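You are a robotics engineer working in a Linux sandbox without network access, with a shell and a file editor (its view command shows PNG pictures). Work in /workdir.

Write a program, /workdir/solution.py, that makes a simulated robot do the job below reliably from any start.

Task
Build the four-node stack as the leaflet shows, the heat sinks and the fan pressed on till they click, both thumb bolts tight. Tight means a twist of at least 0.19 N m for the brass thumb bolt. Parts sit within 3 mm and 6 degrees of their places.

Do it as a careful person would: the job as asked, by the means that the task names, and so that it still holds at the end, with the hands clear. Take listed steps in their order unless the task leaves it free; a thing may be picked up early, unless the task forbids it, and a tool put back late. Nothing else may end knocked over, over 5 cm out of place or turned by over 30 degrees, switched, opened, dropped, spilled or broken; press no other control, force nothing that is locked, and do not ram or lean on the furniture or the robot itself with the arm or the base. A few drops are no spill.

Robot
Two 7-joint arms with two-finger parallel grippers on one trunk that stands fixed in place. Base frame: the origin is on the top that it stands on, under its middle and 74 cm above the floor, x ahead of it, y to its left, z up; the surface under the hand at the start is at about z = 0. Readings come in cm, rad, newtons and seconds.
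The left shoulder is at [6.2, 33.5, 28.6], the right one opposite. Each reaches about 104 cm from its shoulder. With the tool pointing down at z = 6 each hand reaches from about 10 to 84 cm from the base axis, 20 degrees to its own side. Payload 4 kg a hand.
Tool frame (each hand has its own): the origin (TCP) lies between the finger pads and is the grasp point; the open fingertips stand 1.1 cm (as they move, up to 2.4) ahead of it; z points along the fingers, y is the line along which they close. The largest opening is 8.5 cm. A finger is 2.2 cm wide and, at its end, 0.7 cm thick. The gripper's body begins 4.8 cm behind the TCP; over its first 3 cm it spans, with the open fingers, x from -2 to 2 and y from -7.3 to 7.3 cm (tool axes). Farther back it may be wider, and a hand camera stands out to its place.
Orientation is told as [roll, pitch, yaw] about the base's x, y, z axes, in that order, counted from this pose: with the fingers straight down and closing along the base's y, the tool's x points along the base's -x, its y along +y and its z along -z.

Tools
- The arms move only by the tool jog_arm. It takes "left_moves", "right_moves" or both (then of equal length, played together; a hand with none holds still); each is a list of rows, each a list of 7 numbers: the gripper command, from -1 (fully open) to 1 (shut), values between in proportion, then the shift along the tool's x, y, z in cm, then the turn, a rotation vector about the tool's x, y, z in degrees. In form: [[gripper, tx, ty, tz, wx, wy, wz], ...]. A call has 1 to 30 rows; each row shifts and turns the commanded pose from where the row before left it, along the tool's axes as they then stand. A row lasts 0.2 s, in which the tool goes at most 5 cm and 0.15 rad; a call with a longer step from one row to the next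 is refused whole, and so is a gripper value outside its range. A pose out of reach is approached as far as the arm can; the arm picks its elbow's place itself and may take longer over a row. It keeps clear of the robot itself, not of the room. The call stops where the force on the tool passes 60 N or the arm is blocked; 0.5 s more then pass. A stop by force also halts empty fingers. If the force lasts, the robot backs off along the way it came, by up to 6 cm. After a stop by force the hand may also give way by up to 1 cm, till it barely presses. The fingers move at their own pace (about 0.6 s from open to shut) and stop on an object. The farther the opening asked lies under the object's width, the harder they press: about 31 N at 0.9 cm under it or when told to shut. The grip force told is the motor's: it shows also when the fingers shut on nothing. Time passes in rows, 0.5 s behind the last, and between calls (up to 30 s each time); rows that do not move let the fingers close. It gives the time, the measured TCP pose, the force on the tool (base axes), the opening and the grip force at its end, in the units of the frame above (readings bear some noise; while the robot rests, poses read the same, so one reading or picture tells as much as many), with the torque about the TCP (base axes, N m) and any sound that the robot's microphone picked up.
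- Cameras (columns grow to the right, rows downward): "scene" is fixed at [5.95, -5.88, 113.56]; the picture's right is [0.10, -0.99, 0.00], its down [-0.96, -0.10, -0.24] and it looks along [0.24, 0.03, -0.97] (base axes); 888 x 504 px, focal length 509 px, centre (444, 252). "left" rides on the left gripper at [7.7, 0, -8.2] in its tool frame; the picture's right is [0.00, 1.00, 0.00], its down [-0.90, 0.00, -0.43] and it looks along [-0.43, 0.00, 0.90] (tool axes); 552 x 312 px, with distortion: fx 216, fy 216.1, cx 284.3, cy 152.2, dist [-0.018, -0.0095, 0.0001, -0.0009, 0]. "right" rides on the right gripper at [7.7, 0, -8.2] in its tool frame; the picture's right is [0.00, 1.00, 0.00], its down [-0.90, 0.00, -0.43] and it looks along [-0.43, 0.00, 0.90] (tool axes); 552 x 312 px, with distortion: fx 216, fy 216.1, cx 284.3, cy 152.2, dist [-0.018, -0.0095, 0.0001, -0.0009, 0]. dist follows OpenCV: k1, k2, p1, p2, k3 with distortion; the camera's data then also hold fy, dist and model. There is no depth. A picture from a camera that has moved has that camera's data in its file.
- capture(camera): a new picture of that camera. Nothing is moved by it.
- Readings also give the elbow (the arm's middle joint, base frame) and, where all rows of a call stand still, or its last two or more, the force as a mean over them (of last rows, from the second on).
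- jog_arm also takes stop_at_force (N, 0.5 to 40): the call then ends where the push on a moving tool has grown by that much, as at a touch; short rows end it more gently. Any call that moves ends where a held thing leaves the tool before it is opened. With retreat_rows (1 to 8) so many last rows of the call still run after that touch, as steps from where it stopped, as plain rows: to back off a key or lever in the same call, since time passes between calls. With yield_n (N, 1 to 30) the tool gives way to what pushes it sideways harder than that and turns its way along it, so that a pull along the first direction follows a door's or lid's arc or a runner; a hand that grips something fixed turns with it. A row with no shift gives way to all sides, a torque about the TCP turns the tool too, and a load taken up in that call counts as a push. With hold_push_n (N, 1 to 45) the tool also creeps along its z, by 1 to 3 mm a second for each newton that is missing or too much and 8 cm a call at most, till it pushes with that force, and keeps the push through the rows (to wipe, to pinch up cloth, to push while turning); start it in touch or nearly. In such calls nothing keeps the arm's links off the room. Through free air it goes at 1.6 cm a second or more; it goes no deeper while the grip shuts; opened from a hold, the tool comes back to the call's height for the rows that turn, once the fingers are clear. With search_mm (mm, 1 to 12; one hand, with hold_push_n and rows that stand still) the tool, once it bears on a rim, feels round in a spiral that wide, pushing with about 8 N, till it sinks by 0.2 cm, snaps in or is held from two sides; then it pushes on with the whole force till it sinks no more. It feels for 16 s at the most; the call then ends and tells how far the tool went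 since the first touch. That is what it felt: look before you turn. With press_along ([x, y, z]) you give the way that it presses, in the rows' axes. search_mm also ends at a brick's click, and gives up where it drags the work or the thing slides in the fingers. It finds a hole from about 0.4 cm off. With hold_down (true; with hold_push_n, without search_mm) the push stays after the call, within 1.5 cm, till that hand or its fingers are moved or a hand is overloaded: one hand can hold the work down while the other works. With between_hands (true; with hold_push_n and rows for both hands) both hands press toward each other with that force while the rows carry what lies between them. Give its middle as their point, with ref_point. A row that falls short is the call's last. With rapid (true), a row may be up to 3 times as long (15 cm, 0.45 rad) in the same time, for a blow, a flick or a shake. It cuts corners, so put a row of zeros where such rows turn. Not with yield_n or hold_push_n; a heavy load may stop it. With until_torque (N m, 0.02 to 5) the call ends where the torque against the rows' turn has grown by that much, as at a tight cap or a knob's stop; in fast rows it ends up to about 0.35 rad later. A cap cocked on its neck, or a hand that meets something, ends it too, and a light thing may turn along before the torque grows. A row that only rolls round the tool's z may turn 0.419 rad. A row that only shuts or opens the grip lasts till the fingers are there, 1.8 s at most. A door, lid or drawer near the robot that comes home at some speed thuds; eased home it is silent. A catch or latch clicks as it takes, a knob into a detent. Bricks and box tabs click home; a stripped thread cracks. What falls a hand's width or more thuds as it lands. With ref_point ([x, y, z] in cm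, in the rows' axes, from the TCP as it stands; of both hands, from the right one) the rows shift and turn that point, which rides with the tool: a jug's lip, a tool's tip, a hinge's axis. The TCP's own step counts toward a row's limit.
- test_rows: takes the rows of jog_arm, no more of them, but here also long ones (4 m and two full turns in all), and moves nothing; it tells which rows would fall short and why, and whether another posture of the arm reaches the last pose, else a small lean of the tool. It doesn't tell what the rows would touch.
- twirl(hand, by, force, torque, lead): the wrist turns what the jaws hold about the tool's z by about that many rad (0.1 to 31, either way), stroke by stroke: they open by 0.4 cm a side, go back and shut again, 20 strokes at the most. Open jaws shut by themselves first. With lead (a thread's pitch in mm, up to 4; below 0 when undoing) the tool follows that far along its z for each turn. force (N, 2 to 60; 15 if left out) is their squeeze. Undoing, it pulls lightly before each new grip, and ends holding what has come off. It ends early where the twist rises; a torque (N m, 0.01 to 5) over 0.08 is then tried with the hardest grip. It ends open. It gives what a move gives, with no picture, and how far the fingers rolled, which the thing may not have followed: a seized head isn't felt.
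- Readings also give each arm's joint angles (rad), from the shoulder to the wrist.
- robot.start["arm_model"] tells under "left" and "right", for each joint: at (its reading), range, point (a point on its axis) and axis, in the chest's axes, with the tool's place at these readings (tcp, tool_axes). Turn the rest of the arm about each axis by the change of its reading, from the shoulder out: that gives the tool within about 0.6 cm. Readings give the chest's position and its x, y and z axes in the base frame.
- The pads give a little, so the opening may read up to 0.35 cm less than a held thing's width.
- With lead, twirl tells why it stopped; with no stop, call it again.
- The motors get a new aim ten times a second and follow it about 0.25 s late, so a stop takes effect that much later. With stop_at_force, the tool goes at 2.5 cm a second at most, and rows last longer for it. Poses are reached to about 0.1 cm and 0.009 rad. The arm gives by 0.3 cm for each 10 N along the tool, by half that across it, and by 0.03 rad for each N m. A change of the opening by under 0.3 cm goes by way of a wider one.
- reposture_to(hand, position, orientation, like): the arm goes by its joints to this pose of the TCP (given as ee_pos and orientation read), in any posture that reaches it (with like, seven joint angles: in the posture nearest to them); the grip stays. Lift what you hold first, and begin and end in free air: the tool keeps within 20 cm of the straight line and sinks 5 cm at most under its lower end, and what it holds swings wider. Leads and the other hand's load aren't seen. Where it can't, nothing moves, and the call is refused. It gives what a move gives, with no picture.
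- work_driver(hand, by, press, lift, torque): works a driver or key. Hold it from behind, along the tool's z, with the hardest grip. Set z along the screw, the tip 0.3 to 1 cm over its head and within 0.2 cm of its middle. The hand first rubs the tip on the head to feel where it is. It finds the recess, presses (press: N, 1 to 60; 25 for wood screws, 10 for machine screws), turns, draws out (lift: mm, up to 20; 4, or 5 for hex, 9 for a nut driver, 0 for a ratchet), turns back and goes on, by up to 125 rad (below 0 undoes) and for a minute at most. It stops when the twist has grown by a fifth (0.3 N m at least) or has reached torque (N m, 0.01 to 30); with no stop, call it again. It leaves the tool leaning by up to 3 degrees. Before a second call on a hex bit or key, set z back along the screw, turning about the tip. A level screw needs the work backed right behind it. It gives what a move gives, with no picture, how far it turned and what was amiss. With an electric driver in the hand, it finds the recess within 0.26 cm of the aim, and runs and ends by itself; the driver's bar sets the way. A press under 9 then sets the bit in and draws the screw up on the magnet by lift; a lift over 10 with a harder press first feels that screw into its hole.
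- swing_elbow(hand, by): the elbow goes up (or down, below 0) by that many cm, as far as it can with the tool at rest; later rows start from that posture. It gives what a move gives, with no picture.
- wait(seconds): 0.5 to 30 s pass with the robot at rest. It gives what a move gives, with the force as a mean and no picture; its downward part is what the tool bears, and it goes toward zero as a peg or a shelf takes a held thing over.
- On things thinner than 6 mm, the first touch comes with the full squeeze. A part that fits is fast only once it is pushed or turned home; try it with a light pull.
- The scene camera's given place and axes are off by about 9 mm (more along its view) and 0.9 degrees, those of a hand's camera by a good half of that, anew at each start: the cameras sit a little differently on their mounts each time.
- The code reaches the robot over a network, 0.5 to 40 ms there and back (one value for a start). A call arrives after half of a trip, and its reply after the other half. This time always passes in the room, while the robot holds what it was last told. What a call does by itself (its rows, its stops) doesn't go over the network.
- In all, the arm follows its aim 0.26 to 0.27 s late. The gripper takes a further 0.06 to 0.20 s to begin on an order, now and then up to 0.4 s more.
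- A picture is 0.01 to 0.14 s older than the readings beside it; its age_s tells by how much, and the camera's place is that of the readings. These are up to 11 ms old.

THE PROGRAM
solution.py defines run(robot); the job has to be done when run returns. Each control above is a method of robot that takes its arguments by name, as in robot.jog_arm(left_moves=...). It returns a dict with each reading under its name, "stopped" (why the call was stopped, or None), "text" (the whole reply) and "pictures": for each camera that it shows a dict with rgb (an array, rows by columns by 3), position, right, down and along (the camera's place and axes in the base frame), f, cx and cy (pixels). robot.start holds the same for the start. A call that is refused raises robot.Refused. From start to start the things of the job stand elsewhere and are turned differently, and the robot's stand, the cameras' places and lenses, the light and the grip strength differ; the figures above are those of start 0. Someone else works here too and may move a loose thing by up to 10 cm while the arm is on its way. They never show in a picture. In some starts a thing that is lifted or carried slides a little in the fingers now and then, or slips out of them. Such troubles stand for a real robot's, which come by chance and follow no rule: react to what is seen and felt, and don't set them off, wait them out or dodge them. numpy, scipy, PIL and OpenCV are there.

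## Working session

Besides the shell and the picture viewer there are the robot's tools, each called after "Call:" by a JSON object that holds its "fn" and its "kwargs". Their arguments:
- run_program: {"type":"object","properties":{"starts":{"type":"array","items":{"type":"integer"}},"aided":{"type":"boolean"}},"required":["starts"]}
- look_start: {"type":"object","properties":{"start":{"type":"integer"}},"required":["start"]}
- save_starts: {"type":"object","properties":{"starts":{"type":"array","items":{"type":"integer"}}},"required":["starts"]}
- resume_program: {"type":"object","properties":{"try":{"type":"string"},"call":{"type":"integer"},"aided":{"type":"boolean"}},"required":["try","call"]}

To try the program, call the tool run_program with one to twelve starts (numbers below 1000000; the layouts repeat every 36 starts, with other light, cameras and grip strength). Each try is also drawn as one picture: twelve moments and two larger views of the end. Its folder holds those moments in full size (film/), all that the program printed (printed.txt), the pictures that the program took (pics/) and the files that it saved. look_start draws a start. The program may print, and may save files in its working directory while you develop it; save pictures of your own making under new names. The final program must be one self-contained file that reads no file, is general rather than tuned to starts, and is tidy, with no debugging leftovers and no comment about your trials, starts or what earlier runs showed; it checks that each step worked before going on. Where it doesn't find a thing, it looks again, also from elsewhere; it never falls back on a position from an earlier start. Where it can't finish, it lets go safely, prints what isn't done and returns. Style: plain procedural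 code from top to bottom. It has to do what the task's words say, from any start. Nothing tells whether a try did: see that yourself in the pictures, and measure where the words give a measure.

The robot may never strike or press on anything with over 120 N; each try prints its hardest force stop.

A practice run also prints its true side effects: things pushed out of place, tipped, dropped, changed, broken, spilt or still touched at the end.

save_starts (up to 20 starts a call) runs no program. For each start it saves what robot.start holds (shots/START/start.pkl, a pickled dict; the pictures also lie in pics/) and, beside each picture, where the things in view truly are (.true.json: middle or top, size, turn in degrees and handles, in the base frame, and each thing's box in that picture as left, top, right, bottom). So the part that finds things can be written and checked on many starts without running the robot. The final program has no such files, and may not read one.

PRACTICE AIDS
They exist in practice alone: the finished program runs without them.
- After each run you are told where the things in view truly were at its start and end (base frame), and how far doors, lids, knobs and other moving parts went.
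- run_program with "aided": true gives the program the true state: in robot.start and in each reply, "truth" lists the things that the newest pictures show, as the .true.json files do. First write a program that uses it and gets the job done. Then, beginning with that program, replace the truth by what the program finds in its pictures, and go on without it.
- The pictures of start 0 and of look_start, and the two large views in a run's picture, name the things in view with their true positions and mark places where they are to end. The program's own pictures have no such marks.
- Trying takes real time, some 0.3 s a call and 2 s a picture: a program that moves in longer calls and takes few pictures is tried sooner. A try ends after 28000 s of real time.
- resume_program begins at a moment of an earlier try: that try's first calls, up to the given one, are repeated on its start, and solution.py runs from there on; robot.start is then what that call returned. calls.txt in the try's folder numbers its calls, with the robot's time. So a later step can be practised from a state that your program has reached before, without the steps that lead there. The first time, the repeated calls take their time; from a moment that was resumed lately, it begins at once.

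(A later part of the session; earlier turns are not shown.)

```bash
cd /workdir && cat src/45_calibrate.py src/50_find.py
```

```text
def crossings(first, second, rays, mount):
    """For pairs of camera poses and rays: by what angle the rays miss each other, and where they cross."""
    first, second = first @ mount, second @ mount
    a = np.einsum("...ij,...j->...i", first[..., :3, :3], rays[:, 0])
    b = np.einsum("...ij,...j->...i", second[..., :3, :3], rays[:, 1])
    base, normal = second[..., :3, 3] - first[..., :3, 3], np.cross(a, b)
    square = (normal ** 2).sum(axis=1) + 1e-12
    range_a, range_b = [(np.cross(base, ray) * normal).sum(axis=1) / square for ray in (b, a)]
    miss = (unit(normal) * base).sum(axis=1) / np.hypot(range_a, range_b)
    return miss, first[..., :3, 3] + a * range_a[:, None]


def calibrate_by_features(hand, views):
    """Finds how the camera sits on the hand from spots that show in two pictures."""
    views = [view for view in views if view["hand"] == hand]
    sift, features = cv2.SIFT_create(contrastThreshold=0.02, enable_precise_upscale=True), []
    for view in views:
        spots, looks = sift.detectAndCompute(cv2.cvtColor(view["rgb"], cv2.COLOR_RGB2GRAY), open_pixels(view))
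        small = [i for i, spot in enumerate(spots) if spot.size < 9]
        if len(small) > 9:
            features.append((view["given"], to_rays(view, [spots[i].pt for i in small]), np.sqrt(looks[small])))
    pairs = []
    for i, (first, first_rays, first_looks) in enumerate(features):
        for second, second_rays, second_looks in features[:i]:
            matches = cv2.BFMatcher().knnMatch(first_looks, second_looks, k=2)
            rays = np.array([(first_rays[best.queryIdx], second_rays[best.trainIdx])
                             for best, runner_up in matches if best.distance < 0.8 * runner_up.distance])
            if len(rays) and distance(first, second) > 4:
                miss, points = crossings(first, second, rays, np.eye(4))
                near = np.linalg.norm(points - first[:3, 3], axis=1) < 70
                pairs += [(first, second, pair) for pair in rays[(abs(miss) < 0.06) & near & (abs(points[:, 2] - 8) < 12)]]
    if len(pairs) < 20:
        return
    first, second, rays = map(np.array, zip(*pairs))
    step = np.zeros(6)
    for scale in (0.02, 0.005, 0.0015):
        step = least_squares(lambda x: np.r_[crossings(first, second, rays, nudge(x))[0], x[:3] * [0.002, 0.002, 0.0005]], step,
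                             loss="cauchy", f_scale=scale, x_scale=[1, 1, 1, 0.03, 0.03, 0.03]).x
    ARMS[hand]["mount"] = nudge(step)
    miss = crossings(first, second, rays, nudge(step))[0]  #DEV
    LOG("calibrated", hand, len(pairs), (abs(miss) < 0.003).sum(), step[:3], np.degrees(step[3:]))  #DEV


# ---------------------------------------------------------------- fitting a model to pictures

RESTING = np.array([0.3, 0.3, 1e-4, 1e-5, 1e-5, 0.06])   # how far a pose may be off: flat on a support
LOOSE = np.array([0.3, 0.3, 0.3, 0.1, 0.1, 0.08])        # and tilted or raised in any way


def paint_maps(view):
    """Per pixel, how well it suits each paint up to "print", from 0 to 255."""
    if "paints" not in view:
        smooth = cv2.GaussianBlur(view["rgb"].astype(np.float32) + 4, (0, 0), 0.8)
        hue, saturation, value = cv2.split(cv2.cvtColor(smooth, cv2.COLOR_RGB2HSV))
        maps = [np.minimum(2 - 1.5 * abs((hue - middle + 180) % 360 - 180) / tolerance,
                           0.5 + 8 * np.minimum(saturation - least, most - saturation))
                for middle, tolerance, least, most in HUES.values()]
        around = cv2.blur(cv2.dilate(cv2.medianBlur(view["rgb"].max(axis=2), 31), np.ones((41, 41))), (41, 41)) + 4.0
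        busy = cv2.GaussianBlur(abs(cv2.Laplacian(value, cv2.CV_32F)), (0, 0), 1.2)
        maps += [2.2 - 4 * value / around, np.minimum(4 * value / around - 2.6, 3.5 - 8 * saturation),
                 np.minimum(4 - 10 * saturation, 8 * value / around - 1), busy / 6]
        view["paints"] = [(255 * np.clip(one, 0, 1)).astype(np.uint8) for one in maps]
    return view["paints"]


def in_sight(view, points, solids):
    """Whether the picture shows each point."""
    eye = camera_pose(view)[:3, 3]
    seen = sample(open_pixels(view), project(view, points)[None], cv2.INTER_NEAREST)[0] > 0
    size = extents(solids)
    between = ((solids[:, :3] + size > np.minimum(points.min(axis=0), eye))
               & (solids[:, :3] - size < np.maximum(points.max(axis=0), eye))).all(axis=1)
    seen[seen] = ~hidden(points[seen], eye, solids[between])
    return seen


def edge_marks(view, kind, pose, screens, reach, most):
    """Searches a picture across a model's edges, `reach` pixels to each side.

    Gives per edge point its place, the pixels it moves across the edge per cm, and the offsets
    and strengths of the clearest changes of colour there.
    """
    edges = MODELS[kind]["edges"][:most]
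    points, directions = apply(pose, edges[:, :3]), edges[:, 3:6] @ pose[:3, :3].T
    sideways = np.cross(directions, unit(points - camera_pose(view)[:3, 3]))
    points += edges[:, 6:] * unit(sideways)
    seen = in_sight(view, points, np.vstack([placed(MODELS[kind]["solids"], pose)[0], screens]))
    seen &= np.linalg.norm(sideways, axis=1) > 0.25
    if not seen.any():
        return np.zeros((0, 16))
    points, directions = points[seen], directions[seen]
    pixels = project(view, points)
    rates = (project(view, points[:, None] + 0.01 * np.eye(3)) - pixels[:, None]) / 0.01
    along = unit(np.einsum("ni,nij->nj", directions, rates))
    across = along[:, ::-1] * [1, -1]
    offsets = np.arange(-reach - 1, reach + 1.1, 0.5)
    lines = pixels[:, None] + across[:, None] * offsets[:, None]
    image = view["rgb"].astype(np.float32)
    colours = sum(sample(image, lines + side * along[:, None]) for side in (-1.2, 0, 1.2)) / 3
    slopes = np.linalg.norm(colours[:, 3:] - colours[:, :-3], axis=2)
    slopes *= sample(open_pixels(view), lines[:, 2:-1], cv2.INTER_NEAREST)
    strengths = slopes / (slopes + 8 + 0.1 * colours[:, 2:-1].mean(axis=2))
    strengths *= np.sqrt(slopes / (cv2.dilate(slopes, np.ones((1, 11))) + 1e-3))
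    before, at, after = slopes[:, :-2], slopes[:, 1:-1], slopes[:, 2:]
    strengths = strengths[:, 1:-1] * ((at > before) & (at >= after))
    places = offsets[2:-3] + 0.25 + np.clip(0.25 * (after - before) / np.maximum(2 * at - before - after, 1e-3), -1, 1)
    best = np.argsort(-strengths, axis=1)[:, :5]
    return np.c_[points, np.einsum("nij,nj->ni", rates, across), np.take_along_axis(places, best, 1),
                 np.take_along_axis(strengths, best, 1)]


def mark_rates(marks, frame):
    """How many pixels each edge point moves for a shift and a turn in the axes of a frame."""
    pulls = marks[:, 3:6] @ frame[:3, :3]
    return np.c_[pulls, np.cross(apply(inverse(frame), marks[:, :3]), pulls)]


def mark_votes(marks, moves, width):
    return marks[:, 11:] * np.exp(-0.5 * ((marks[:, 6:11] - moves[..., None]) / width) ** 2)


def settle(marks, rates, steps, spread, widths):
    """Draws each trial step toward the marks near it, and gives the one that then fits best."""
    for width in widths:
        votes = mark_votes(marks, steps @ rates.T, width)
        votes /= (votes.sum(axis=2, keepdims=True) + 0.4) * (3 * width) ** 2
        normal = (rates.T * votes.sum(axis=2)[:, None]) @ rates + np.diag(spread ** -2.0)
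        steps = np.linalg.solve(normal, ((votes * marks[:, 6:11]).sum(axis=2) @ rates)[..., None])[..., 0]
    return steps[np.argmax(mark_votes(marks, steps @ rates.T, widths[-1]).max(axis=2).sum(axis=1))]


def middle(kind, pose):
    return apply(pose, MODELS[kind]["hull"][-1, :3])


def paint_match(kind, pose, views, screens):
    """How well the model's faces have their paints in the pictures, from 0 to 1."""
    faces = MODELS[kind]["faces"][:250]
    points, paints = apply(pose, faces[:, :3]), faces[:, 3].astype(int)
    solids = np.vstack([placed(MODELS[kind]["solids"], pose)[0], screens])
    sums, counts = np.zeros(len(PAINTS)), np.zeros(len(PAINTS))
    for view in views:
        seen, pixels = in_sight(view, points, solids), project(view, points)
        for paint in np.unique(paints[seen]):
            values = sample(paint_maps(view)[paint], pixels[None, seen & (paints == paint)]) / 255
            sums[paint] += values.sum()
            counts[paint] += values.size
    return np.mean(sums[counts > 0] / counts[counts > 0]) if counts.any() else 0.0


def fit(kind, pose, views, screens, spread=RESTING, frame=None, rounds=(30, 1)):
    """Refines a pose until the model's edges lie on those of the pictures; gives it with a score from 0 to 1.

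    `spread` tells how far off it may be, as a shift and a turn in the axes of `frame`.
    """
    frame = shift(*middle(kind, pose)) if frame is None else frame
    support = 0.0
    for trials in rounds:
        reach, most, widths = (10, 900 // max(len(views), 1), (2, 1.5, 1.2, 1, 0.8, 0.8)) if trials > 1 else (4, 600, (0.9, 0.7, 0.6))
        marks = np.vstack([np.zeros((0, 16))] + [edge_marks(view, kind, pose, screens, reach, most) for view in views])
        if len(marks) < 15:
            return pose, 0.0
        rates = mark_rates(marks, frame)
        steps = RANDOM.normal(0, spread, (trials, 6)) * np.linspace(0, 1.4, trials)[:, None]
        step = settle(marks, rates, steps, spread, widths)
        pose = frame @ nudge(step) @ inverse(frame) @ pose
        on, before, after = mark_votes(marks, rates @ step + [[0], [-2.2], [2.2]], 0.7).max(axis=2).sum(axis=1)
        support = (on - 0.4 * (before + after)) / (len(marks) + 10)
    return pose, support * (0.2 + 0.8 * paint_match(kind, pose, views, screens))


def nearest_views(views, point, count=5):
    """The closest pictures that show a point."""
    showing = [view for view in views if sample(open_pixels(view), project(view, [[point]]), cv2.INTER_NEAREST)[0, 0]]
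    return sorted(showing, key=lambda view: np.linalg.norm(camera_pose(view)[:3, 3] - point))[:count]


def calibrate_by_parts(things, views):
    """Refines both cameras' mounts together with the places of parts that lie flat on the bench."""
    for widths in ((2.5, 2, 1.5, 1, 1), (1, 0.8, 0.6, 0.6)):
        marks, rates = [], []
        for i, thing in enumerate(things):
            screens = thing_solids(standing(thing), "solids")
            for view in nearest_views(views, thing["pose"][:3, 3], 12):
                marks.append(edge_marks(view, thing["kind"], thing["pose"], screens, 6, 400))
                rates.append(np.zeros((len(marks[-1]), 2 + len(things), 6)))
                rates[-1][:, HANDS.index(view["hand"])] = -mark_rates(marks[-1], camera_pose(view))
                rates[-1][:, 2 + i] = mark_rates(marks[-1], thing["pose"])
        spread = np.r_[np.tile([0.3, 0.3, 0.6, 0.01, 0.01, 0.01], 2), np.tile(RESTING, len(things))]
        steps = settle(np.vstack(marks), np.vstack(rates).reshape(-1, len(spread)), 0 * spread[None], spread, widths)
        steps = steps.reshape(-1, 6)
        for hand, step in zip(HANDS, steps):
            ARMS[hand]["mount"] = ARMS[hand]["mount"] @ nudge(step)
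        for thing, step in zip(things, steps[2:]):
            thing["pose"] = thing["pose"] @ nudge(step)
        LOG("mount change", *[np.r_[s[:3], np.degrees(s[3:])] for s in steps[:2]])  #DEV


# ---------------------------------------------------------------- searching the bench

CELL = np.array([0.25, 0.25, 0.4])
BEARINGS = 8


def evidence(views, low, high):
    """Sweeps level planes through a box and averages what the pictures show at each cell.

    The maps hold, per level, the edges of each bearing followed by the paints.
    """
    xs, ys, zs = [np.arange(a, b + 0.01, step) for a, b, step in zip(low, high, CELL)]
    angles = 2 * np.pi * np.arange(BEARINGS) / BEARINGS
    sums = np.zeros((len(zs), len(xs), len(ys), 3 + PAINTS.index("print")), np.float32)
    weights = np.full((len(zs), len(xs), len(ys), 1), 0.05, np.float32)
    for view in views:
        eye = camera_pose(view)[:3, 3]
        image = cv2.GaussianBlur(np.sqrt(view["rgb"].astype(np.float32) + 10), (0, 0), 28 / max(eye[2] - low[2], 10))
        paints = np.dstack(paint_maps(view))
        for level, z in enumerate(zs):
            points = np.stack(np.meshgrid(xs, ys, z, indexing="ij"), axis=-1)[:, :, 0]
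            pixels = project(view, points)
            sight = points - eye
            weight = cv2.erode(sample(open_pixels(view), pixels, cv2.INTER_NEAREST), np.ones((3, 3)))
            weight = (weight * 900.0 * max(eye[2] - z, 0) / np.einsum("ijk,ijk->ij", sight, sight) ** 1.5).astype(np.float32)
            plane = sample(image, pixels)
            dx, dy = cv2.Sobel(plane, cv2.CV_32F, 0, 1), cv2.Sobel(plane, cv2.CV_32F, 1, 0)
            xx, yy, xy = [cv2.transform(product, np.ones((1, 3))) for product in (dx * dx, dy * dy, dx * dy)]
            scale = 255 * weight / (xx + yy + 5 * np.sqrt(xx + yy) + 1e-3)
            sums[level, :, :, :2] += np.dstack([(yy - xx) * scale, -2 * xy * scale])
            sums[level, :, :, 2:] += sample(paints, pixels, cv2.INTER_NEAREST) * weight[..., None]
            weights[level] += weight[..., None]
    maps = np.moveaxis(sums / weights, 3, 0)
    edges = [np.cos(angle) * maps[0] + np.sin(angle) * maps[1] for angle in angles]
    return {"low": np.array(low, float), "maps": np.array(edges + list(maps[2:]), np.int16)}


def twins(kind, pose):
    """All poses in which a thing looks the same as in this one."""
    return [pose @ turn(2, yaw) for yaw in range(0, 360, MODELS[kind]["period"])]


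def same_pose(kind, first, second, apart, degrees):
    return distance(first, second) < apart and any(
        np.trace(twin[:3, :3].T @ second[:3, :3]) > 1 + 2 * np.cos(np.radians(degrees)) for twin in twins(kind, first))


def overlaps(kind, pose, solids, depth):
    return clearance(placed(MODELS[kind]["solids"], pose), solids, 0.0)[0] < -depth


def template(kind, rest, top):
    """A resting model's level edges and faces that show from above: points, bearings, paints and weights."""
    model = MODELS[kind]
    edges, faces = model["edges"][:500], model["faces"][:300]
    points = apply(rest, np.vstack([edges[:, :3], faces[:, :3]]))
    directions, solids = edges[:, 3:6] @ rest[:3, :3].T, placed(model["solids"], rest)[0]
    shown = np.mean([~hidden(points, points + [12 * np.cos(a), 12 * np.sin(a), 30], solids) for a in range(6)], axis=0)
    shown *= points[:, 2] < top
    level = (abs(directions[:, 2]) < 0.92) & (edges[:, 6] == 0)
    chosen = np.flatnonzero(level & (shown[:len(edges)] > 0.3))[:int(4.5 * np.sqrt(len(edges)))]
    rows = [np.c_[points[chosen], np.arctan2(directions[chosen, 1], directions[chosen, 0]), 0 * chosen - 1,
                  shown[chosen] / shown[chosen].sum()]]
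    paints = np.unique(faces[:, 3])
    for paint in paints:
        mine = np.flatnonzero((faces[:, 3] == paint) & (shown[len(edges):] > 0.6))[:24]
        rows += [np.r_[points[len(edges) + i], 0, paint, 0.4 / len(paints) / len(mine)] for i in mine]
    return np.vstack(rows)


def proposals(kind, field, rests, yaws, count, screens, rises=1):
    """The poses of a model that suit the evidence best, over resting poses, yaws, places and `rises` levels."""
    maps, found = field["maps"], []
    levels, rows, columns = maps.shape[1:]
    for rest in rests:
        marks = template(kind, rest, field["low"][2] + levels * CELL[2])
        margin = int(np.linalg.norm(marks[:, :2], axis=1).max() / CELL[0]) + 2
        for yaw in yaws:
            cells = np.round((apply(turn(2, yaw), marks[:, :3]) - [0, 0, field["low"][2]]) / CELL).astype(int)
            bearings = np.round((marks[:, 3] + np.radians(yaw)) / np.pi * BEARINGS) % BEARINGS
            channels = np.where(marks[:, 4] < 0, bearings, BEARINGS + marks[:, 4]).astype(int)
            total = np.zeros((rises, rows + 2 * margin, columns + 2 * margin), np.float32)
            for (i, j, k), channel, weight in zip(cells.tolist(), channels, marks[:, 5].astype(np.float32)):
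                if 0 <= k < levels:
                    layers = maps[channel, k:k + rises]
                    total[:len(layers), margin - i:margin - i + rows, margin - j:margin - j + columns] += weight * layers
            best = total.max(axis=0)
            peaks = np.argwhere((best == cv2.dilate(best, np.ones((7, 7)))) & (best > 0.3 * best.max()))
            for i, j in peaks[np.argsort(-best[tuple(peaks.T)])[:count]]:
                place = np.array([i - margin, j - margin, total[:, i, j].argmax()]) * CELL + [*field["low"][:2], 0]
                found.append((best[i, j], shift(*place) @ turn(2, yaw) @ rest))
    poses = []
    for _, pose in sorted(found, key=lambda entry: -entry[0]):
        if not any(same_pose(kind, pose, kept, 1.2, 20) for kept in poses) and not overlaps(kind, pose, screens, 0.7):
            poses.append(pose)
            if len(poses) == count:
                break
    return poses
```

```bash
cd /workdir && cat src/55_search.py src/60_plan.py
```

```text
def laid(kind, rotation):
    """The pose in which a turned thing just touches the bench, with its middle over the origin."""
    hull = placed(MODELS[kind]["hull"], rotation)[0]
    return shift(-hull[-1, 0], -hull[-1, 1], (extents(hull)[:, 2] - hull[:, 2]).max()) @ rotation


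def yaws_of(kind, period=None):
    return spaced(0, period or MODELS[kind]["period"], min(np.degrees(0.5 / np.hypot(*MODELS[kind]["hull"][0, 12:14])), 15))


def footprints(field, things, margin):
    """Which cells of the evidence lie under these things."""
    mask = np.zeros(field["maps"].shape[2:], np.uint8)
    signs = np.array(np.meshgrid([-1, 1], [-1, 1], [-1, 1])).reshape(3, 8).T
    for solid in thing_solids(things):
        corners = solid[:3] + (signs * (solid[12:15] + margin)) @ axes_of(solid).T
        cv2.fillConvexPoly(mask, cv2.convexHull(np.round((corners - field["low"]) / CELL)[:, [1, 0]].astype(np.int32)), 1)
    return mask > 0


def board_proposals(views, field, screens, others):
    """Boards often lean on other things, so each green patch is searched over tilts and heights as well."""
    green = field["maps"][BEARINGS + PAINTS.index("green"), :7].mean(axis=0)
    green[footprints(field, [thing for thing in others if thing["kind"] in ("green deck", "board")], 0.5)] = 0
    green = cv2.GaussianBlur(green, (0, 0), 7, borderType=cv2.BORDER_CONSTANT)
    rests = [laid("board", turn(2, way) @ turn(0, tilt) @ turn(2, -way))
             for tilt, ways in ((0, 1), (13, 8), (27, 12)) for way in np.arange(ways) * 360 / ways]
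    peaks = np.argwhere((green == cv2.dilate(green, np.ones((25, 25)))) & (green > 15))
    poses = []
    for cell in peaks[np.argsort(-green[tuple(peaks.T)])[:6]]:
        spot = field["low"] + CELL * [*cell, 0]
        near = evidence(nearest_views(views, spot, 8), spot - [7.5, 7.5, 0], spot + [7.5, 7.5, 4.8])
        poses += proposals("board", near, rests, range(0, 360, 10), 6, screens, rises=5)
    return poses


def findings(kind, views, field, others):
    """Scores and poses at which things of a kind may lie within the evidence, the best first."""
    screens, flat = thing_solids(others, "solids"), [np.eye(4)]
    if kind == "leaflet":
        poses = proposals(kind, field, [shift(0, 0, 0.55) @ turn(1, 30)], (-1.5, 0, 1.5), 40, screens)
        tries = [(pose, np.array([0.5, 1, 0.1, 1e-5, 0.01, 0.02])) for pose in poses if pose[0, 3] > STATE["back wall"] - 26]
    elif kind == "bolt":
        poses = proposals(kind, field, [shift(0, 0, HOLDER_FLOOR)], [0], 10, screens)
        tries = [(pose, np.array([0.3, 0.3, 0.1, 0.01, 0.01, 1e-5])) for pose in poses]
    elif kind == "holder":
        feet = [thing["pose"][:3, 3] * [1, 1, 0] for thing in others if thing["kind"] == "bolt"]
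        tries = [(shift(*(a + b) / 2) @ turn(2, np.degrees(np.arctan2(*(b - a)[1::-1]))), RESTING)
                 for a, b in zip(feet, feet[1:])]
    elif kind == "board":
        poses = board_proposals(views, field, screens, others)
        tries = [(pose, LOOSE) for pose in poses] + [(pose, RESTING) for pose in poses if pose[2, 3] < 0.1]
    else:
        count = {"drive": 16, "heat sink": 16}.get(kind, 5)
        poses = proposals(kind, field, flat, yaws_of(kind), count, screens)
        if kind in ("base", "roof"):
            poses += [pose @ turn(2, 180) for pose in poses]
        if kind == "drive":
            poses += proposals(kind, field, [laid(kind, turn(0, 90))], yaws_of(kind), 6, screens)
            poses += [thing["pose"] @ shift(0, y, 0.5) for thing in others if thing["kind"] == "rack" for y in RACK_SLOTS]
        tries = [(pose, RESTING) for pose in poses]
    found = []
    for pose, spread in tries:
        pose, score = fit(kind, pose, nearest_views(views, middle(kind, pose), 6), screens, spread, rounds=(30, 10, 1))
        found.append((score * (0.95 if spread is LOOSE else 1), pose))
    return sorted(found, key=lambda entry: -entry[0])


def discover(kind, number, views, field):
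    """Adds the best findings of a kind to the known things, until there are `number` of them."""
    for score, pose in findings(kind, views, field, standing()):
        alike = [thing for thing in THINGS if thing["kind"] == kind]
        taken = overlaps(kind, pose, thing_solids(alike), 0.3) or any(distance(pose, one["pose"]) < 2 for one in alike)
        if kind == "leaflet":
            taken = any(distance(pose, one["pose"]) < 42 for one in alike)
        if kind not in ("bolt", "holder"):
            taken |= overlaps(kind, pose, thing_solids(standing(), "solids"), 0.35)
        if not taken and score > 0.1: LOG("found" if len(alike) < number else "  spare", kind, round(score, 2), DESC(pose))  #DEV
        if len(alike) < number and score > 0.12 and not taken:
            THINGS.append({"kind": kind, "pose": pose, "score": score, "seated": False})


def mark_clutter(field):
    """Whatever is coloured and not a known thing belongs to another job and is kept clear of."""
    kinds = [BEARINGS + PAINTS.index(paint) for paint in ("blue", "green", "red", "wood", "brass")]
    odd = (field["maps"][kinds, 2].sum(axis=0) > 170) & ~footprints(field, THINGS, 1.0)
    rows, columns = np.array(odd.shape) // 12
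    share = odd[:rows * 12, :columns * 12].reshape(rows, 12, columns, 12).mean(axis=(1, 3))
    for i, j in np.argwhere(share > 0.2):
        x, y, _ = field["low"] + CELL * [12 * i + 5.5, 12 * j + 5.5, 0]
        if STATE["side wall"] + 65 < y < STATE["side wall"] + 100 and 5 < x < STATE["back wall"] - 20:
            THINGS.append({"kind": "clutter", "pose": shift(x, y, 0), "seated": False})


def bench_evidence(views, height=2.8):
    return evidence(views, [-4, STATE["side wall"], 0], [STATE["back wall"], STATE["side wall"] + 100, height])


def take_stock(views):
    """Finds the leaflets, the fixtures and all parts in the pictures of a survey."""
    back, side = STATE["back wall"], STATE["side wall"]
    discover("leaflet", 2, views, evidence(views, [back - 28, side, 0], [back - 8, side + 135, 4.4]))
    for view in views:
        del view["open"]
    field = bench_evidence(views, 4.4)
    for kind in (*DECKS, "roof", "fan", "base"):
        discover(kind, 1, views, field)
    calibrate_by_parts([thing for thing in THINGS if thing["kind"] != "leaflet"], views)
    for kind, number in (("mat", 1), ("rack", 1), ("board", 4)):
        discover(kind, number, views, field)
    mark_clutter(field)
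    discover("bolt", 2, views, evidence(views, [20, side, 13.8], [back, side + 40, 15.0]))
    field["maps"] = field["maps"][..., :int(70 / CELL[1])]
    for kind, number in (("holder", 1), ("heat sink", 4), ("drive", 4)):
        field["maps"][:, :, footprints(field, THINGS, 0.3)] = 0
        discover(kind, number, views, field)


def first_survey():
    """Surveys the bench from high up and well away from its back, where tall things may stand."""
    views = [make_view(hand, STATE["robot"].start["pictures"][hand]) for hand in HANDS]
    find_walls(views)
    side, STATE["back wall"] = STATE["side wall"], 68
    MODELS["unseen"] = {"hull": solids_of([[44, side, 0, 80, side + 130, 16], [57, side + 19, 0, 80, side + 130, 27]])}
    THINGS.append({"kind": "unseen", "pose": np.eye(4)})
    views += survey(bench_spots())
    THINGS.clear()
    for hand in HANDS:
        calibrate_by_features(hand, views)
    find_walls(views)
    take_stock(views)


def look_around(point, count, ranges=(24, 30, 37)):
    """Pictures of a point from several sides, by the arm that is at work if it stands well to it."""
    def awkwardness(hand):
        reach = np.linalg.norm(point[:2] - ARMS[hand]["points"][0, :2])
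        return max(reach - 62, 0) + max(16 - reach, 0) + 3 * (tool_pose(hand)[2, 3] > 48) - 30 * bool(ARMS[hand]["load"])
    hand, views = min(HANDS, key=awkwardness), []
    for _ in range(count):
        views += filter(None, [look_at(hand, point, ranges, views)])
    return views


def forget(thing):
    THINGS[:] = [one for one in THINGS if one is not thing]


def search(kind, views, low, high):
    """Looks for one more thing of a kind within a rectangle; tells whether there is one."""
    number = 1 + sum(thing["kind"] == kind for thing in THINGS)
    low, high = np.maximum(low, [-4, STATE["side wall"]]), np.minimum(high, [STATE["back wall"], 150])
    bottom, top = (13.8, 15.0) if kind == "bolt" else (0, 4.4)
    field = evidence(views, [*low, bottom], [*high, top])
    if kind in ("drive", "heat sink"):
        field["maps"][:, :, footprints(field, standing(), 0.3)] = 0
    discover(kind, number, views, field)
    return sum(thing["kind"] == kind for thing in THINGS) == number


def find_again(thing):
    """Searches around the place where a thing was last known to be."""
    forget(thing)
    spot = middle(thing["kind"], thing["pose"]) * [1, 1, 0]
    return search(thing["kind"], look_around(spot, 3), spot[:2] - 19, spot[:2] + 19)


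# ---------------------------------------------------------------- choosing grasps

PICK_GAP, RELEASE_GAP = 0.8, 0.45   # how much wider than a part the fingers open
LEANS = (0, -10, 10, -20, 20, -32, 32, -45, 45, -56, 56)


def grasps_on(kind, yaw, centre, width, length, top, floors, cost, slides=(0,), leans=LEANS):
    """Grasps on two opposite faces, `width` apart, with the fingers reaching down to one of the `floors`."""
    pad = np.array([[x, 0, finger_reach(width) - z] for x in spaced(-1.1, 1.1, 0.2) for z in spaced(0, 2.4, 0.06)])
    grasps = []
    for rank, floor in enumerate(floors):
        for slide in slides:
            for lean in leans:
                dip = 1.1 * np.sin(np.radians(lean))
                tool = (shift(slide - dip, 0, floor + abs(dip)) @ turn(1, lean)
                        @ pose_of([0, 0, finger_reach(width)], TOOL_DOWN))
                touching = apply(tool, pad)
                share = np.mean((abs(touching[:, 0]) < length / 2) & (touching[:, 2] < top))
                for flip in (0, 180):
                    pose = shift(*centre, 0) @ turn(2, yaw) @ tool @ turn(2, flip)
                    parts = np.vstack([finger_solids(width + 0.1, width + PICK_GAP), hand_solids(width + PICK_GAP)])
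                    if share > 0.06 and clearance(placed(parts, pose), MODELS[kind]["solids"])[0] > 0:
                        grasps.append({"pose": pose, "width": width,
                                       "cost": cost + 0.6 * rank + 0.3 * abs(slide) + (lean / 30) ** 2 + 0.1 / share})
    return grasps


def build_grasps():
    deck = grasps_on(DECKS[0], 0, (0, 3.9), 1.8, 7.8, 1.2, [0.45], 0, (0, -2, 2))
    for x, y in BOLT_HOLES:
        for centre in ((x, y), (-x, y)):
            deck += sum((grasps_on(DECKS[0], yaw, centre, 1.5, 1.5, 2.8, [0.6, 1.35], 3) for yaw in (0, 90)), [])
    grasps = {kind: deck for kind in DECKS}
    grasps["board"] = (grasps_on("board", 0, (3.0, 0.05), 5.2, 1.5, 1.5, [0.35], 0, (0, -0.4, 0.4))
                       + grasps_on("board", 0, (0.3, 0), 5.6, 7, 0.16, [-0.08], 1.5, (0, -1.2), [0])
                       + grasps_on("board", 90, (3.4, 0), 1.9, 5, 1.6, [0.35, 0.8], 0.8, (0, -1, 1)))
    grasps["drive"] = (grasps_on("drive", 0, (0, 0), 1.1, 7, 2.2, [1.1, 1.45], 0, (0, -2, 2))
                       + grasps_on("drive", 90, (0, 0), 7, 1.1, 2.2, [0.2, 1.1], 1.5, (0, -1.15, 1.15)))
    grasps["heat sink"] = (grasps_on("heat sink", 90, (0, 0), 2.8, 2.2, 1.3, [0.45, 0.15], 0)
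                           + grasps_on("heat sink", 0, (0, 0), 2.2, 2.8, 1.3, [0.45, 0.15], 0.4))
    grasps["roof"] = sum((grasps_on("roof", yaw, (0, 0), 5.68, 5.68, 1.1, [0.43], 0) for yaw in (0, 90)), [])
    grasps["fan"] = grasps_on("fan", 0, (0, 0), 5, 5, 2, [1.0], 0, (0, -1.2, 1.2))
    grasps["bolt"] = grasps_on("bolt", 0, (0, 0), 2.4, 2.2, KNOB_TOP, [KNOB_BOTTOM], 0)
    for kind, some in grasps.items():
        MODELS[kind]["grasps"] = [dict(grasp, pose=twin @ grasp["pose"]) for twin in twins(kind, np.eye(4)) for grasp in some]


def lifted(tools, height):
    """Tool poses raised as steeply as the fingers can slide off what lies between them."""
    raised = np.array(tools)
    closing = raised[..., :3, 1]
    raised[..., :3, 3] += height * unit([0, 0, 1] - closing * closing[..., 2:])
    return raised


def grasp_costs(hand, tools, widths, gap, rise, others):
    """What it costs to come down to each tool pose (infinite if blocked or out of reach), and the postures above."""
    joints, found = postures(hand, *[lifted(tools, height) for height in (rise, rise / 2, -0.4)])
    found &= (tools[:, 2, 2] < -0.45) & (abs(tools[:, 2, 1]) < 0.65)
    room = np.vstack([thing_solids(others, "solids"), wall_solids(), robot_solids(hand, False)])
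    bench = solids_of([[-9, -150, -9, 120, 150, -0.15]])
    costs = np.full(len(tools), np.inf)
    for width in np.unique(widths[found]):
        mine = found & (widths == width)
        fingers, body = finger_solids(width, width + gap), hand_solids(width + gap)
        near = np.min([clearance(placed(fingers, lifted(tools[mine], height)), room, 0.4) for height in (0, 2)], axis=0)
        far = np.min([clearance(placed(body, lifted(tools[mine], height)), np.vstack([room, bench]), 2.0)
                      for height in (0, rise / 2, rise)], axis=0)
        free = (near > 0.03) & (far > 0.4) & (clearance(placed(fingers, tools[mine]), bench) > 0)
        costs[mine] = np.where(free, 2 * (0.4 - near) + 0.8 * (2.0 - far), np.inf)
    slack = (ARMS[hand]["limits"] - abs(joints)).min(axis=(0, 2))
    return costs + 3 * np.maximum(0.3 - slack, 0) + abs(joints[0, :, 2]), joints[0]


def rise_of(kind, pose):
    """How high above this pose a part is clear of what it sits in."""
    if kind == "bolt" and np.linalg.norm(pose[:2, 3] - STACK[0]["pose"][:2, 3]) < 7.4:
        return ROD_LENGTH + 2.2
    return 6.0 if kind == "bolt" else 5.0


def plan_move(thing, goals, skew=(0, 0)):
    """The ways to carry a thing to one of the goal poses in a single grasp, the cheapest first.

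    With a `skew` (yaw and roll in degrees) the hand comes askew, and the squeeze turns the thing in line.
    """
    kind, others = thing["kind"], standing(thing)
    above = [shift(0, 0, height) @ thing["pose"] for height in (0.7, 1.5, 2.5)]
    loose = [one for one in others if "grasps" in MODELS[one["kind"]] and not one["seated"]]
    if not goals or clearance(placed(MODELS[kind]["solids"], above), thing_solids(loose, "solids")).min() < -0.15:
        return []
    grasps = MODELS[kind]["grasps"]
    poses, widths, own = [np.array([grasp[key] for grasp in grasps]) for key in ("pose", "width", "cost")]
    yaw, roll = np.radians(skew)
    gap, picks = PICK_GAP + 2.4 * abs(np.sin(yaw)) + abs(roll), thing["pose"] @ poses
    tips = picks[:, :3, 3] + 2 * picks[:, :3, 2]
    rolls = Rotation.from_rotvec(roll * unit(np.cross(picks[:, :3, 1], [0, 0, 1]))).as_matrix()
    picks[:, :3, :3] = turns(2, yaw) @ rolls @ picks[:, :3, :3]
    picks[:, :3, 3] = tips - 2 * picks[:, :3, 2] + [0, 0, abs(roll)]
    plans = []
    for hand in HANDS:
        first, starts = grasp_costs(hand, picks, widths, gap, rise_of(kind, thing["pose"]), others)
        usable = np.flatnonzero(np.isfinite(first) & (widths + gap < 8.5))
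        if len(goals) > 1:
            usable = usable[np.argsort((own + first)[usable])[:12]]
        if not len(usable):
            continue
        tools = (np.array(goals)[:, None] @ poses[usable]).reshape(-1, 4, 4)
        index = np.tile(usable, len(goals))
        costs, ends = grasp_costs(hand, tools, widths[index], RELEASE_GAP, rise_of(kind, goals[0]), others)
        costs += (own + first)[index] + 0.1 * abs(ends - starts[index]).max(axis=1) + 3 * abs(yaw) + 6 * abs(roll)
        for i in np.argsort(costs)[:min(np.isfinite(costs).sum(), 4)]:
            plans.append({"thing": thing, "hand": hand, "grasp": grasps[index[i]], "pick": picks[index[i]], "gap": gap,
                          "posture": starts[index[i]], "goal": goals[i // len(usable)], "final": True, "cost": costs[i]})
    return sorted(plans, key=lambda plan: plan["cost"])


def free_places(thing, rest):
    """Poses on bare spots of the bench where a thing can be put down to be grasped anew."""
    side, hull = STATE["side wall"], MODELS[thing["kind"]]["hull"]
    room = np.vstack([thing_solids(standing(thing)), wall_solids(), robot_solids("left", False)])
    poses = np.array([shift(x, y, 0) @ turn(2, yaw) @ rest for x, y, yaw in
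                      RANDOM.uniform([10, side + 8, 0], [STATE["back wall"] - 24, side + 82, 360], (3000, 3))])
    space = clearance(placed(hull, poses), room, 3.0)
    space -= 0.3 * np.maximum(28 - np.linalg.norm(poses[:, :2, 3] - ARMS["right"]["points"][0, :2], axis=1), 0) * (space > 1) / 4
    return [poses[i] for i in np.argsort(-space, kind="stable")[:60] if space[i] > 0.5]


def plan_detour(thing, seat):
    """Ways to put a thing down upright where it can be grasped well for its seat."""
    goals = free_places(thing, np.eye(4))
    most = np.array([45 if thing["kind"] == "heat sink" else 30, 15])
    plans = plan_move(thing, goals)
    for count in range(150):
        if min([plan["cost"] for plan in plans], default=99) < 4 + count / 15:
            break
        plans += plan_move(thing, goals, most * RANDOM.uniform(-1, 1, 2) * [count % 5 != 4, count % 2 == 0])
    plans, here = sorted(plans, key=lambda plan: plan["cost"])[:10], thing["pose"]
    for plan in plans:
        thing["pose"] = plan["goal"]
        onward = min([second["cost"] for second in plan_move(thing, [seat])], default=20)
        plan.update(final=False, cost=plan["cost"] + 2 + onward)
    thing["pose"] = here
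    return plans


def seat_of(kind):
    """The seated part on which the next part of a kind goes, and its pose on that part."""
    deck = next((thing for thing in STACK[::-1] if thing["kind"] in DECKS), STACK[0])
    latest = {thing["kind"]: thing for thing in STACK}
    if kind == "board":
        return deck, shift(0, -1.7, 0.8)
    if kind == "drive":
        return deck, shift(0, 3.9, 0.3)
    if kind == "heat sink":
        return latest["board"], shift(-1.2, 0, 0.34)
    if kind == "fan":
        return latest["roof"], shift(0, 0, 0.3)
    if kind == "bolt":
        return latest["roof"], shift(*BOLT_HOLES["bolt" in latest], 1.0 - ROD_LENGTH)
    return deck, shift(0, 0, BASE_HEIGHT if deck is STACK[0] else DECK_HEIGHT)
```

```bash
cd /workdir && cat src/70_handle.py dev/trace.py dev/build.sh dev/l.sh dev/c.sh dev/resume.py
```

```text
# ---------------------------------------------------------------- picking and placing

SEAT_DEPTHS = {"drive": 0.9, "heat sink": 0.24, "fan": 0.8}
CLICKING = ("heat sink", "fan")


def screens_for(*things):
    return thing_solids([one for one in THINGS if not any(one is thing for thing in things)], "solids")


def let_go(hand, rise=5.0):
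    """Opens the fingers a little and draws them up and away."""
    arm = ARMS[hand]
    arm["load"]["pose"] = tool_pose(hand) @ arm["load"]["in hand"]
    set_opening(hand, max(arm["load"]["width"], reading(hand, "opening")) + RELEASE_GAP)
    arm["load"] = None
    move_line(hand, lifted(arm["aim"], rise), 1.0)


def pick_up(plan):
    """Grasps a thing, after a last look that it is still there, and lifts it."""
    thing, hand, width = plan["thing"], plan["hand"], plan["grasp"]["width"]
    kind, arm = thing["kind"], ARMS[hand]
    rise = rise_of(kind, thing["pose"])
    set_opening(hand, width + plan["gap"])
    if not travel(hand, plan["posture"]):
        return False
    pose, score = fit(kind, thing["pose"], [take_view(hand)], screens_for(thing), RESTING / 3, rounds=(6, 1))
    if kind == "bolt":
        pose = shift(*(pose - thing["pose"])[:3, 3]) @ thing["pose"]
    LOG("last look", kind, round(score, 2), step_between(thing["pose"], pose) * [10, 10, 10, 57, 57, 57])  #DEV
    if score < 0.08 or not same_pose(kind, pose, thing["pose"], 0.3, 6):
        find_again(thing)
        return False
    tool = pose @ inverse(thing["pose"]) @ plan["pick"]
    thing["pose"] = pose
    move_line(hand, tool, 0.5, stop_at_force=6)
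    if distance(tool_pose(hand), tool) < 0.35:
        tip = shift(0, 0, 2)
        offset = step_between(tool_pose(hand) @ tip, pose @ plan["grasp"]["pose"] @ tip) * [1, 0, 1, 0, 1, 0]
        thing["in hand"] = tip @ nudge(offset) @ inverse(plan["grasp"]["pose"] @ tip)
        thing["width"], arm["load"] = width, thing
        if -0.4 < set_opening(hand, 0) - width < plan["gap"] - 0.5:
            move_line(hand, lifted(arm["aim"], rise), 0.5, stop_at_force=15)
            if not load_lost(hand) and distance(tool_pose(hand), tool) > rise - 1:
                return True
            move_line(hand, lifted(tool, 3 * load_lost(hand)), 0.5, stop_at_force=6)
        set_opening(hand, width + plan["gap"])
        arm["load"] = None
    move_line(hand, lifted(tool, rise), 1.0)
    find_again(thing)
    return False


def check_load(hand, view):
    """Measures how the load sits in the fingers, where it may have slid or turned."""
    load = ARMS[hand]["load"]
    arguments = (load["kind"], load["pose"], [view], np.zeros((0, 16)))
    pads = view["tool"] @ shift(0, 0, 1.8)
    pose, score = fit(*arguments, np.array([0.06, 0.04, 0.015, 0.005, 0.01, 0.01]), pads, (6, 1))
    slid, slid_score = fit(*arguments, np.array([0.3, 0.04, 0.3, 0.01, 0.1, 0.01]), pads, (60, 10, 1))
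    LOG("in hand", round(score, 2), step_between(pads, pose @ inverse(load["pose"]) @ pads) * [10, 10, 10, 57, 57, 57], round(slid_score, 2), step_between(pads, slid @ inverse(load["pose"]) @ pads) * [10, 10, 10, 57, 57, 57])  #DEV
    load["pose"] = slid if slid_score > (3 if load["kind"] == "heat sink" else 1.25) * score else pose
    load["in hand"] = inverse(view["tool"]) @ load["pose"]


def check_support(support, view):
    """Measures the seated part that is to take the next one; the whole stack follows if it has shifted."""
    pose, score = fit(support["kind"], support["pose"], [view], screens_for(support), RESTING / 4, rounds=(6, 1))
    LOG("support", support["kind"], round(score, 2), step_between(support["pose"], pose) * [10, 10, 10, 57, 57, 57])  #DEV
    if score > 0.08:
        support["pose"] = pose


def heard_snap():
    return "snap" in STATE["reply"]["text"].partition("heard")[2]


def set_down(hand, tool, start, force):
    """Lowers the load from `start` cm above a tool pose until it bears; tells how much too high it stays."""
    if move_line(hand, lifted(tool, start), 1.0, stop_at_force=6):
        move_line(hand, lifted(tool, -0.5), 0.15, stop_at_force=force)
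    LOG("down", (tool_pose(hand) - tool)[:3, 3] * 10)  #DEV
    return tool_pose(hand)[2, 3] - tool[2, 3]


def insert(hand, goal):
    """Feels the load into its seat, trying all around the measured place."""
    load = ARMS[hand]["load"]
    tool, depth = goal @ inverse(load["in hand"]), SEAT_DEPTHS.get(load["kind"], 0.6)
    heights = [depth]
    for number in range(14):
        offset = 0.06 * np.sqrt(number) * np.array([np.cos(2.4 * number), np.sin(2.4 * number), 0])
        heights.append(set_down(hand, shift(*offset) @ tool, max(heights) + 0.4, 4))
        sunk = heights[-1] < max(0.3 * depth, max(heights[1:]) - 0.85 * depth)
        if load["kind"] in CLICKING:
            if sunk and not heard_snap():
                move_line(hand, lifted(ARMS[hand]["aim"], -1), 0.1, stop_at_force=14)
            sunk = heard_snap()
        if sunk:
            move_line(hand, lifted(ARMS[hand]["aim"], -0.6), 0.1, stop_at_force=4)
            return True
        if load_lost(hand) or heights[-1] > depth + 1:
            break
        move_line(hand, lifted(ARMS[hand]["aim"], max(heights) + 0.3 - heights[-1]), 1.0)
    return False


def insert_bolt(hand, goal):
    raise SystemError("bolt")


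def put_down(plan):
    """Carries the load to its goal, sets it there and looks at the result; tells whether it is seated."""
    thing, hand, goal = plan["thing"], plan["hand"], plan["goal"]
    kind = thing["kind"]
    rise = rise_of(kind, goal)
    if travel(hand, postures(hand, *[lifted(goal @ plan["grasp"]["pose"], height) for height in (rise, 0)])[0][0, 0]):
        view = take_view(hand)
        if plan["final"]:
            check_load(hand, view)
            support, offset = seat_of(kind)
            check_support(support, view)
            goal = support["pose"] @ offset
            thing["seated"] = insert_bolt(hand, goal) if kind == "bolt" else insert(hand, goal)
        else:
            set_down(hand, goal @ inverse(thing["in hand"]), 1.2, 3)
    let_go(hand)
    pose, score = fit(kind, thing["pose"], [take_view(hand)], screens_for(thing), RESTING / 3, rounds=(10, 1))
    LOG("after", kind, thing["seated"], round(score, 2), step_between(goal, pose) * [10, 10, 10, 57, 57, 57])  #DEV
    if thing["seated"]:
        thing["pose"] = goal
        STACK.append(thing)
    elif plan["final"]:
        raise SystemError("not seated")
    else:
        find_again(thing)
    return thing["seated"]


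def install(kind):
    """Puts the next part of a kind on the stack, by way of a free spot if no single grasp will do."""
    for _ in range(6):
        support, offset = seat_of(kind)
        seat = support["pose"] @ offset
        loose = [thing for thing in THINGS if thing["kind"] == kind and not thing["seated"]]
        plans = [plan for thing in loose for plan in plan_move(thing, [seat])]
        if min([plan["cost"] for plan in plans], default=99) > 4.5:
            plans += [plan for thing in loose for plan in plan_detour(thing, seat)]
        if not plans:
            for thing in loose:
                forget(thing)
            search(kind, survey(bench_spots()), [-99, -199], [199, STATE["side wall"] + 90])
            continue
        plan = min(plans, key=lambda plan: plan["cost"] + 20 * max(0.18 - plan["thing"]["score"], 0))
        LOG("PLAN", kind, plan["hand"], plan["final"], round(plan["cost"], 1), DESC(plan["thing"]["pose"]), "grasp", DESC(plan["grasp"]["pose"]), plan["grasp"]["width"], round(plan["gap"], 1))  #DEV
        if pick_up(plan) and put_down(plan):
            return True
    return False


def run(robot):
    STATE.update(robot=robot, reply=robot.start)
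    for hand in HANDS:
        learn_arm(hand)
    build_part_models()
    build_fixture_models()
    build_grasps()
    first_survey()
    STACK.extend(thing for thing in THINGS if thing["kind"] == "base")
    STACK[0]["seated"] = True
    for kind in [kind for deck in DECKS for kind in (deck, "board", "drive", "heat sink")] + ["roof", "fan", "bolt", "bolt"]:
        if not install(kind):
            print("not done:", kind)
            return


# ---- development tracing
import pickle as _pk, time as _tm, traceback as _tb
_T0=_tm.time(); _N={'calls':0,'view':0}
def LOG(*a):
    with open('log.txt','a') as f:
        with np.printoptions(precision=2,suppress=True,linewidth=250): print(f"[{_N['calls']} {STATE.get('reply',{}).get('time_s',0):.0f}s r{_tm.time()-_T0:.0f} c{_tm.process_time():.0f}]",*a,file=f)
class _Spy:
    def __init__(s,r): s.r=r; s.start=r.start; s.Refused=r.Refused
    def __getattr__(s,n):
        def f(**k):
            try: r=getattr(s.r,n)(**k)
            except s.Refused as e: LOG('REFUSED',n,str(e)[:200],k.get('position'),k.get('like')); raise
            _N['calls']+=1
            if n not in('capture','wait','test_rows'):
                h=k.get('hand') or ('left' if 'left_moves' in k else 'right')
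                ex=[l[:230] for l in r['text'].split('\n') if not l.startswith(('left_','right_','time_s','chest','left joints','right joints'))]
                ex=['TOUCH' if 'as much as was asked' in e else e for e in ex]
                dq=f" dq={abs(np.array(k['like'])-r[h+'_joint angles']).max():.2f}" if 'like' in k else ''
                LOG('  .',n[:5],h[0],np.array(r[h+'_ee_pos']),np.degrees(r[h+'_orientation']).round(1),'F',np.array(r[h+'_ft_force']),'o',r[h+'_opening'],dq,{a:b for a,b in k.items() if a not in('hand','position','orientation','like','left_moves','right_moves')} or '',*ex)
            if n=='capture' and r.get('truth'): _truth(r,k['camera'])
            return r
        return f
_NAMES={'stack base':'base','node board':'board','silver drive':'drive','white roof':'roof','black heat sink':'heat sink','brass thumb bolt':'bolt','black fan':'fan'}
_said=set()
def _truth(r,h):
    l=ARMS[h]['load']
    if l: l['pose']=tool_pose(h)@l['in hand']
    for t in r['truth']:
        k=_NAMES.get(t['name'],t['name']); c=[u for u in THINGS if u['kind']==k]
        if not c: continue
        mid=lambda u: apply(u['pose'],[0,0,KNOB_TOP/2]) if k=='bolt' else middle(k,u['pose'])
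        u=min(c,key=lambda u:np.linalg.norm(mid(u)-t['centre'])); d=t['centre']-mid(u)
        if u is l and np.linalg.norm(d)<3: LOG('TRUE load',k,'off(tool mm)',d@tool_pose(h)[:3,:3]*10,'tilt',t['tilt'],round(np.degrees(np.arccos(min(u['pose'][2,2],1)))))
        elif np.linalg.norm(d)>.35 and (k,*t['centre']) not in _said: _said.add((k,*t['centre'])); LOG('TRUE differs',k,t['centre'],t['yaw'],t['tilt'],'by',d)
_mv=make_view
def make_view(hand,picture):
    v=_mv(hand,picture); v['id']=_N['view']; _N['view']+=1
    _pk.dump({'view':v,'stack':STACK,'arms':ARMS,'things':THINGS,'state':{k:(x if k!='reply' else {a:b for a,b in x.items() if a!='pictures'}) for k,x in STATE.items() if k not in('robot','views')},'calls':_N['calls']},open(f"v{v['id']:03d}.pkl",'wb'))
    LOG('  view',v['id'],hand); return v
_run=run
def run(robot):
    try: _run(_Spy(robot))
    except SystemError as e: LOG('STOP',e)
    except Exception: LOG('CRASH',_tb.format_exc()); raise
    finally: LOG('END')
def DESC(p): return f"[{p[0,3]:.2f} {p[1,3]:.2f} {p[2,3]:.2f}] yaw {np.degrees(np.arctan2(p[1,0],p[0,0])):.1f} tilt {np.degrees(np.arccos(np.clip(p[2,2],-1,1))):.1f}"
cd /workdir; cat src/*.py $* dev/trace.py > solution.py; python -m pyflakes solution.py 2>/dev/null; python -c "compile(open('/workdir/solution.py').read(),'s','exec')"; date
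# l.sh RUN_START [pattern]
r=$(printf %03d ${1%_*}); grep -v "   \. \|  view\|found\|spare\|mount ch\|calibrated" /workdir/runs/${r}_start${1#*_}/log.txt | grep -E "${2:-.}" | sed -E 's/ r[0-9]+ c[0-9]+\]/]/; s/ +/ /g' | cut -c1-190
# c.sh RUN_START from to : all lines for calls from..to
r=$(printf %03d ${1%_*}); awk -v a=$2 -v b=$3 '{n=substr($1,2)+0} n>=a&&n<=b' /workdir/runs/${r}_start${1#*_}/log.txt | sed -E "s/ r[0-9]+ c[0-9]+\]/]/; s/ +/ /g; s/'stop_at_force': /f/" | cut -c1-${4:-200}

def restore(robot, tr, calls):
    import glob, pickle
    build_part_models(); build_fixture_models(); build_grasps()
    for f in sorted(glob.glob(f'/workdir/runs/{tr}/v*.pkl')):
        d=pickle.load(open(f,'rb'))
        if d['calls']==calls: break
    else: raise Exception('no such view')
    ARMS.update(d['arms']);THINGS[:]=d['things'];STACK[:]=d['stack'];STATE.update(d['state']);STATE.update(robot=robot)
    for a in ARMS.values():
        if a['load']: a['load']['pose']=d['view']['tool']@a['load']['in hand']
    return d['view']
```

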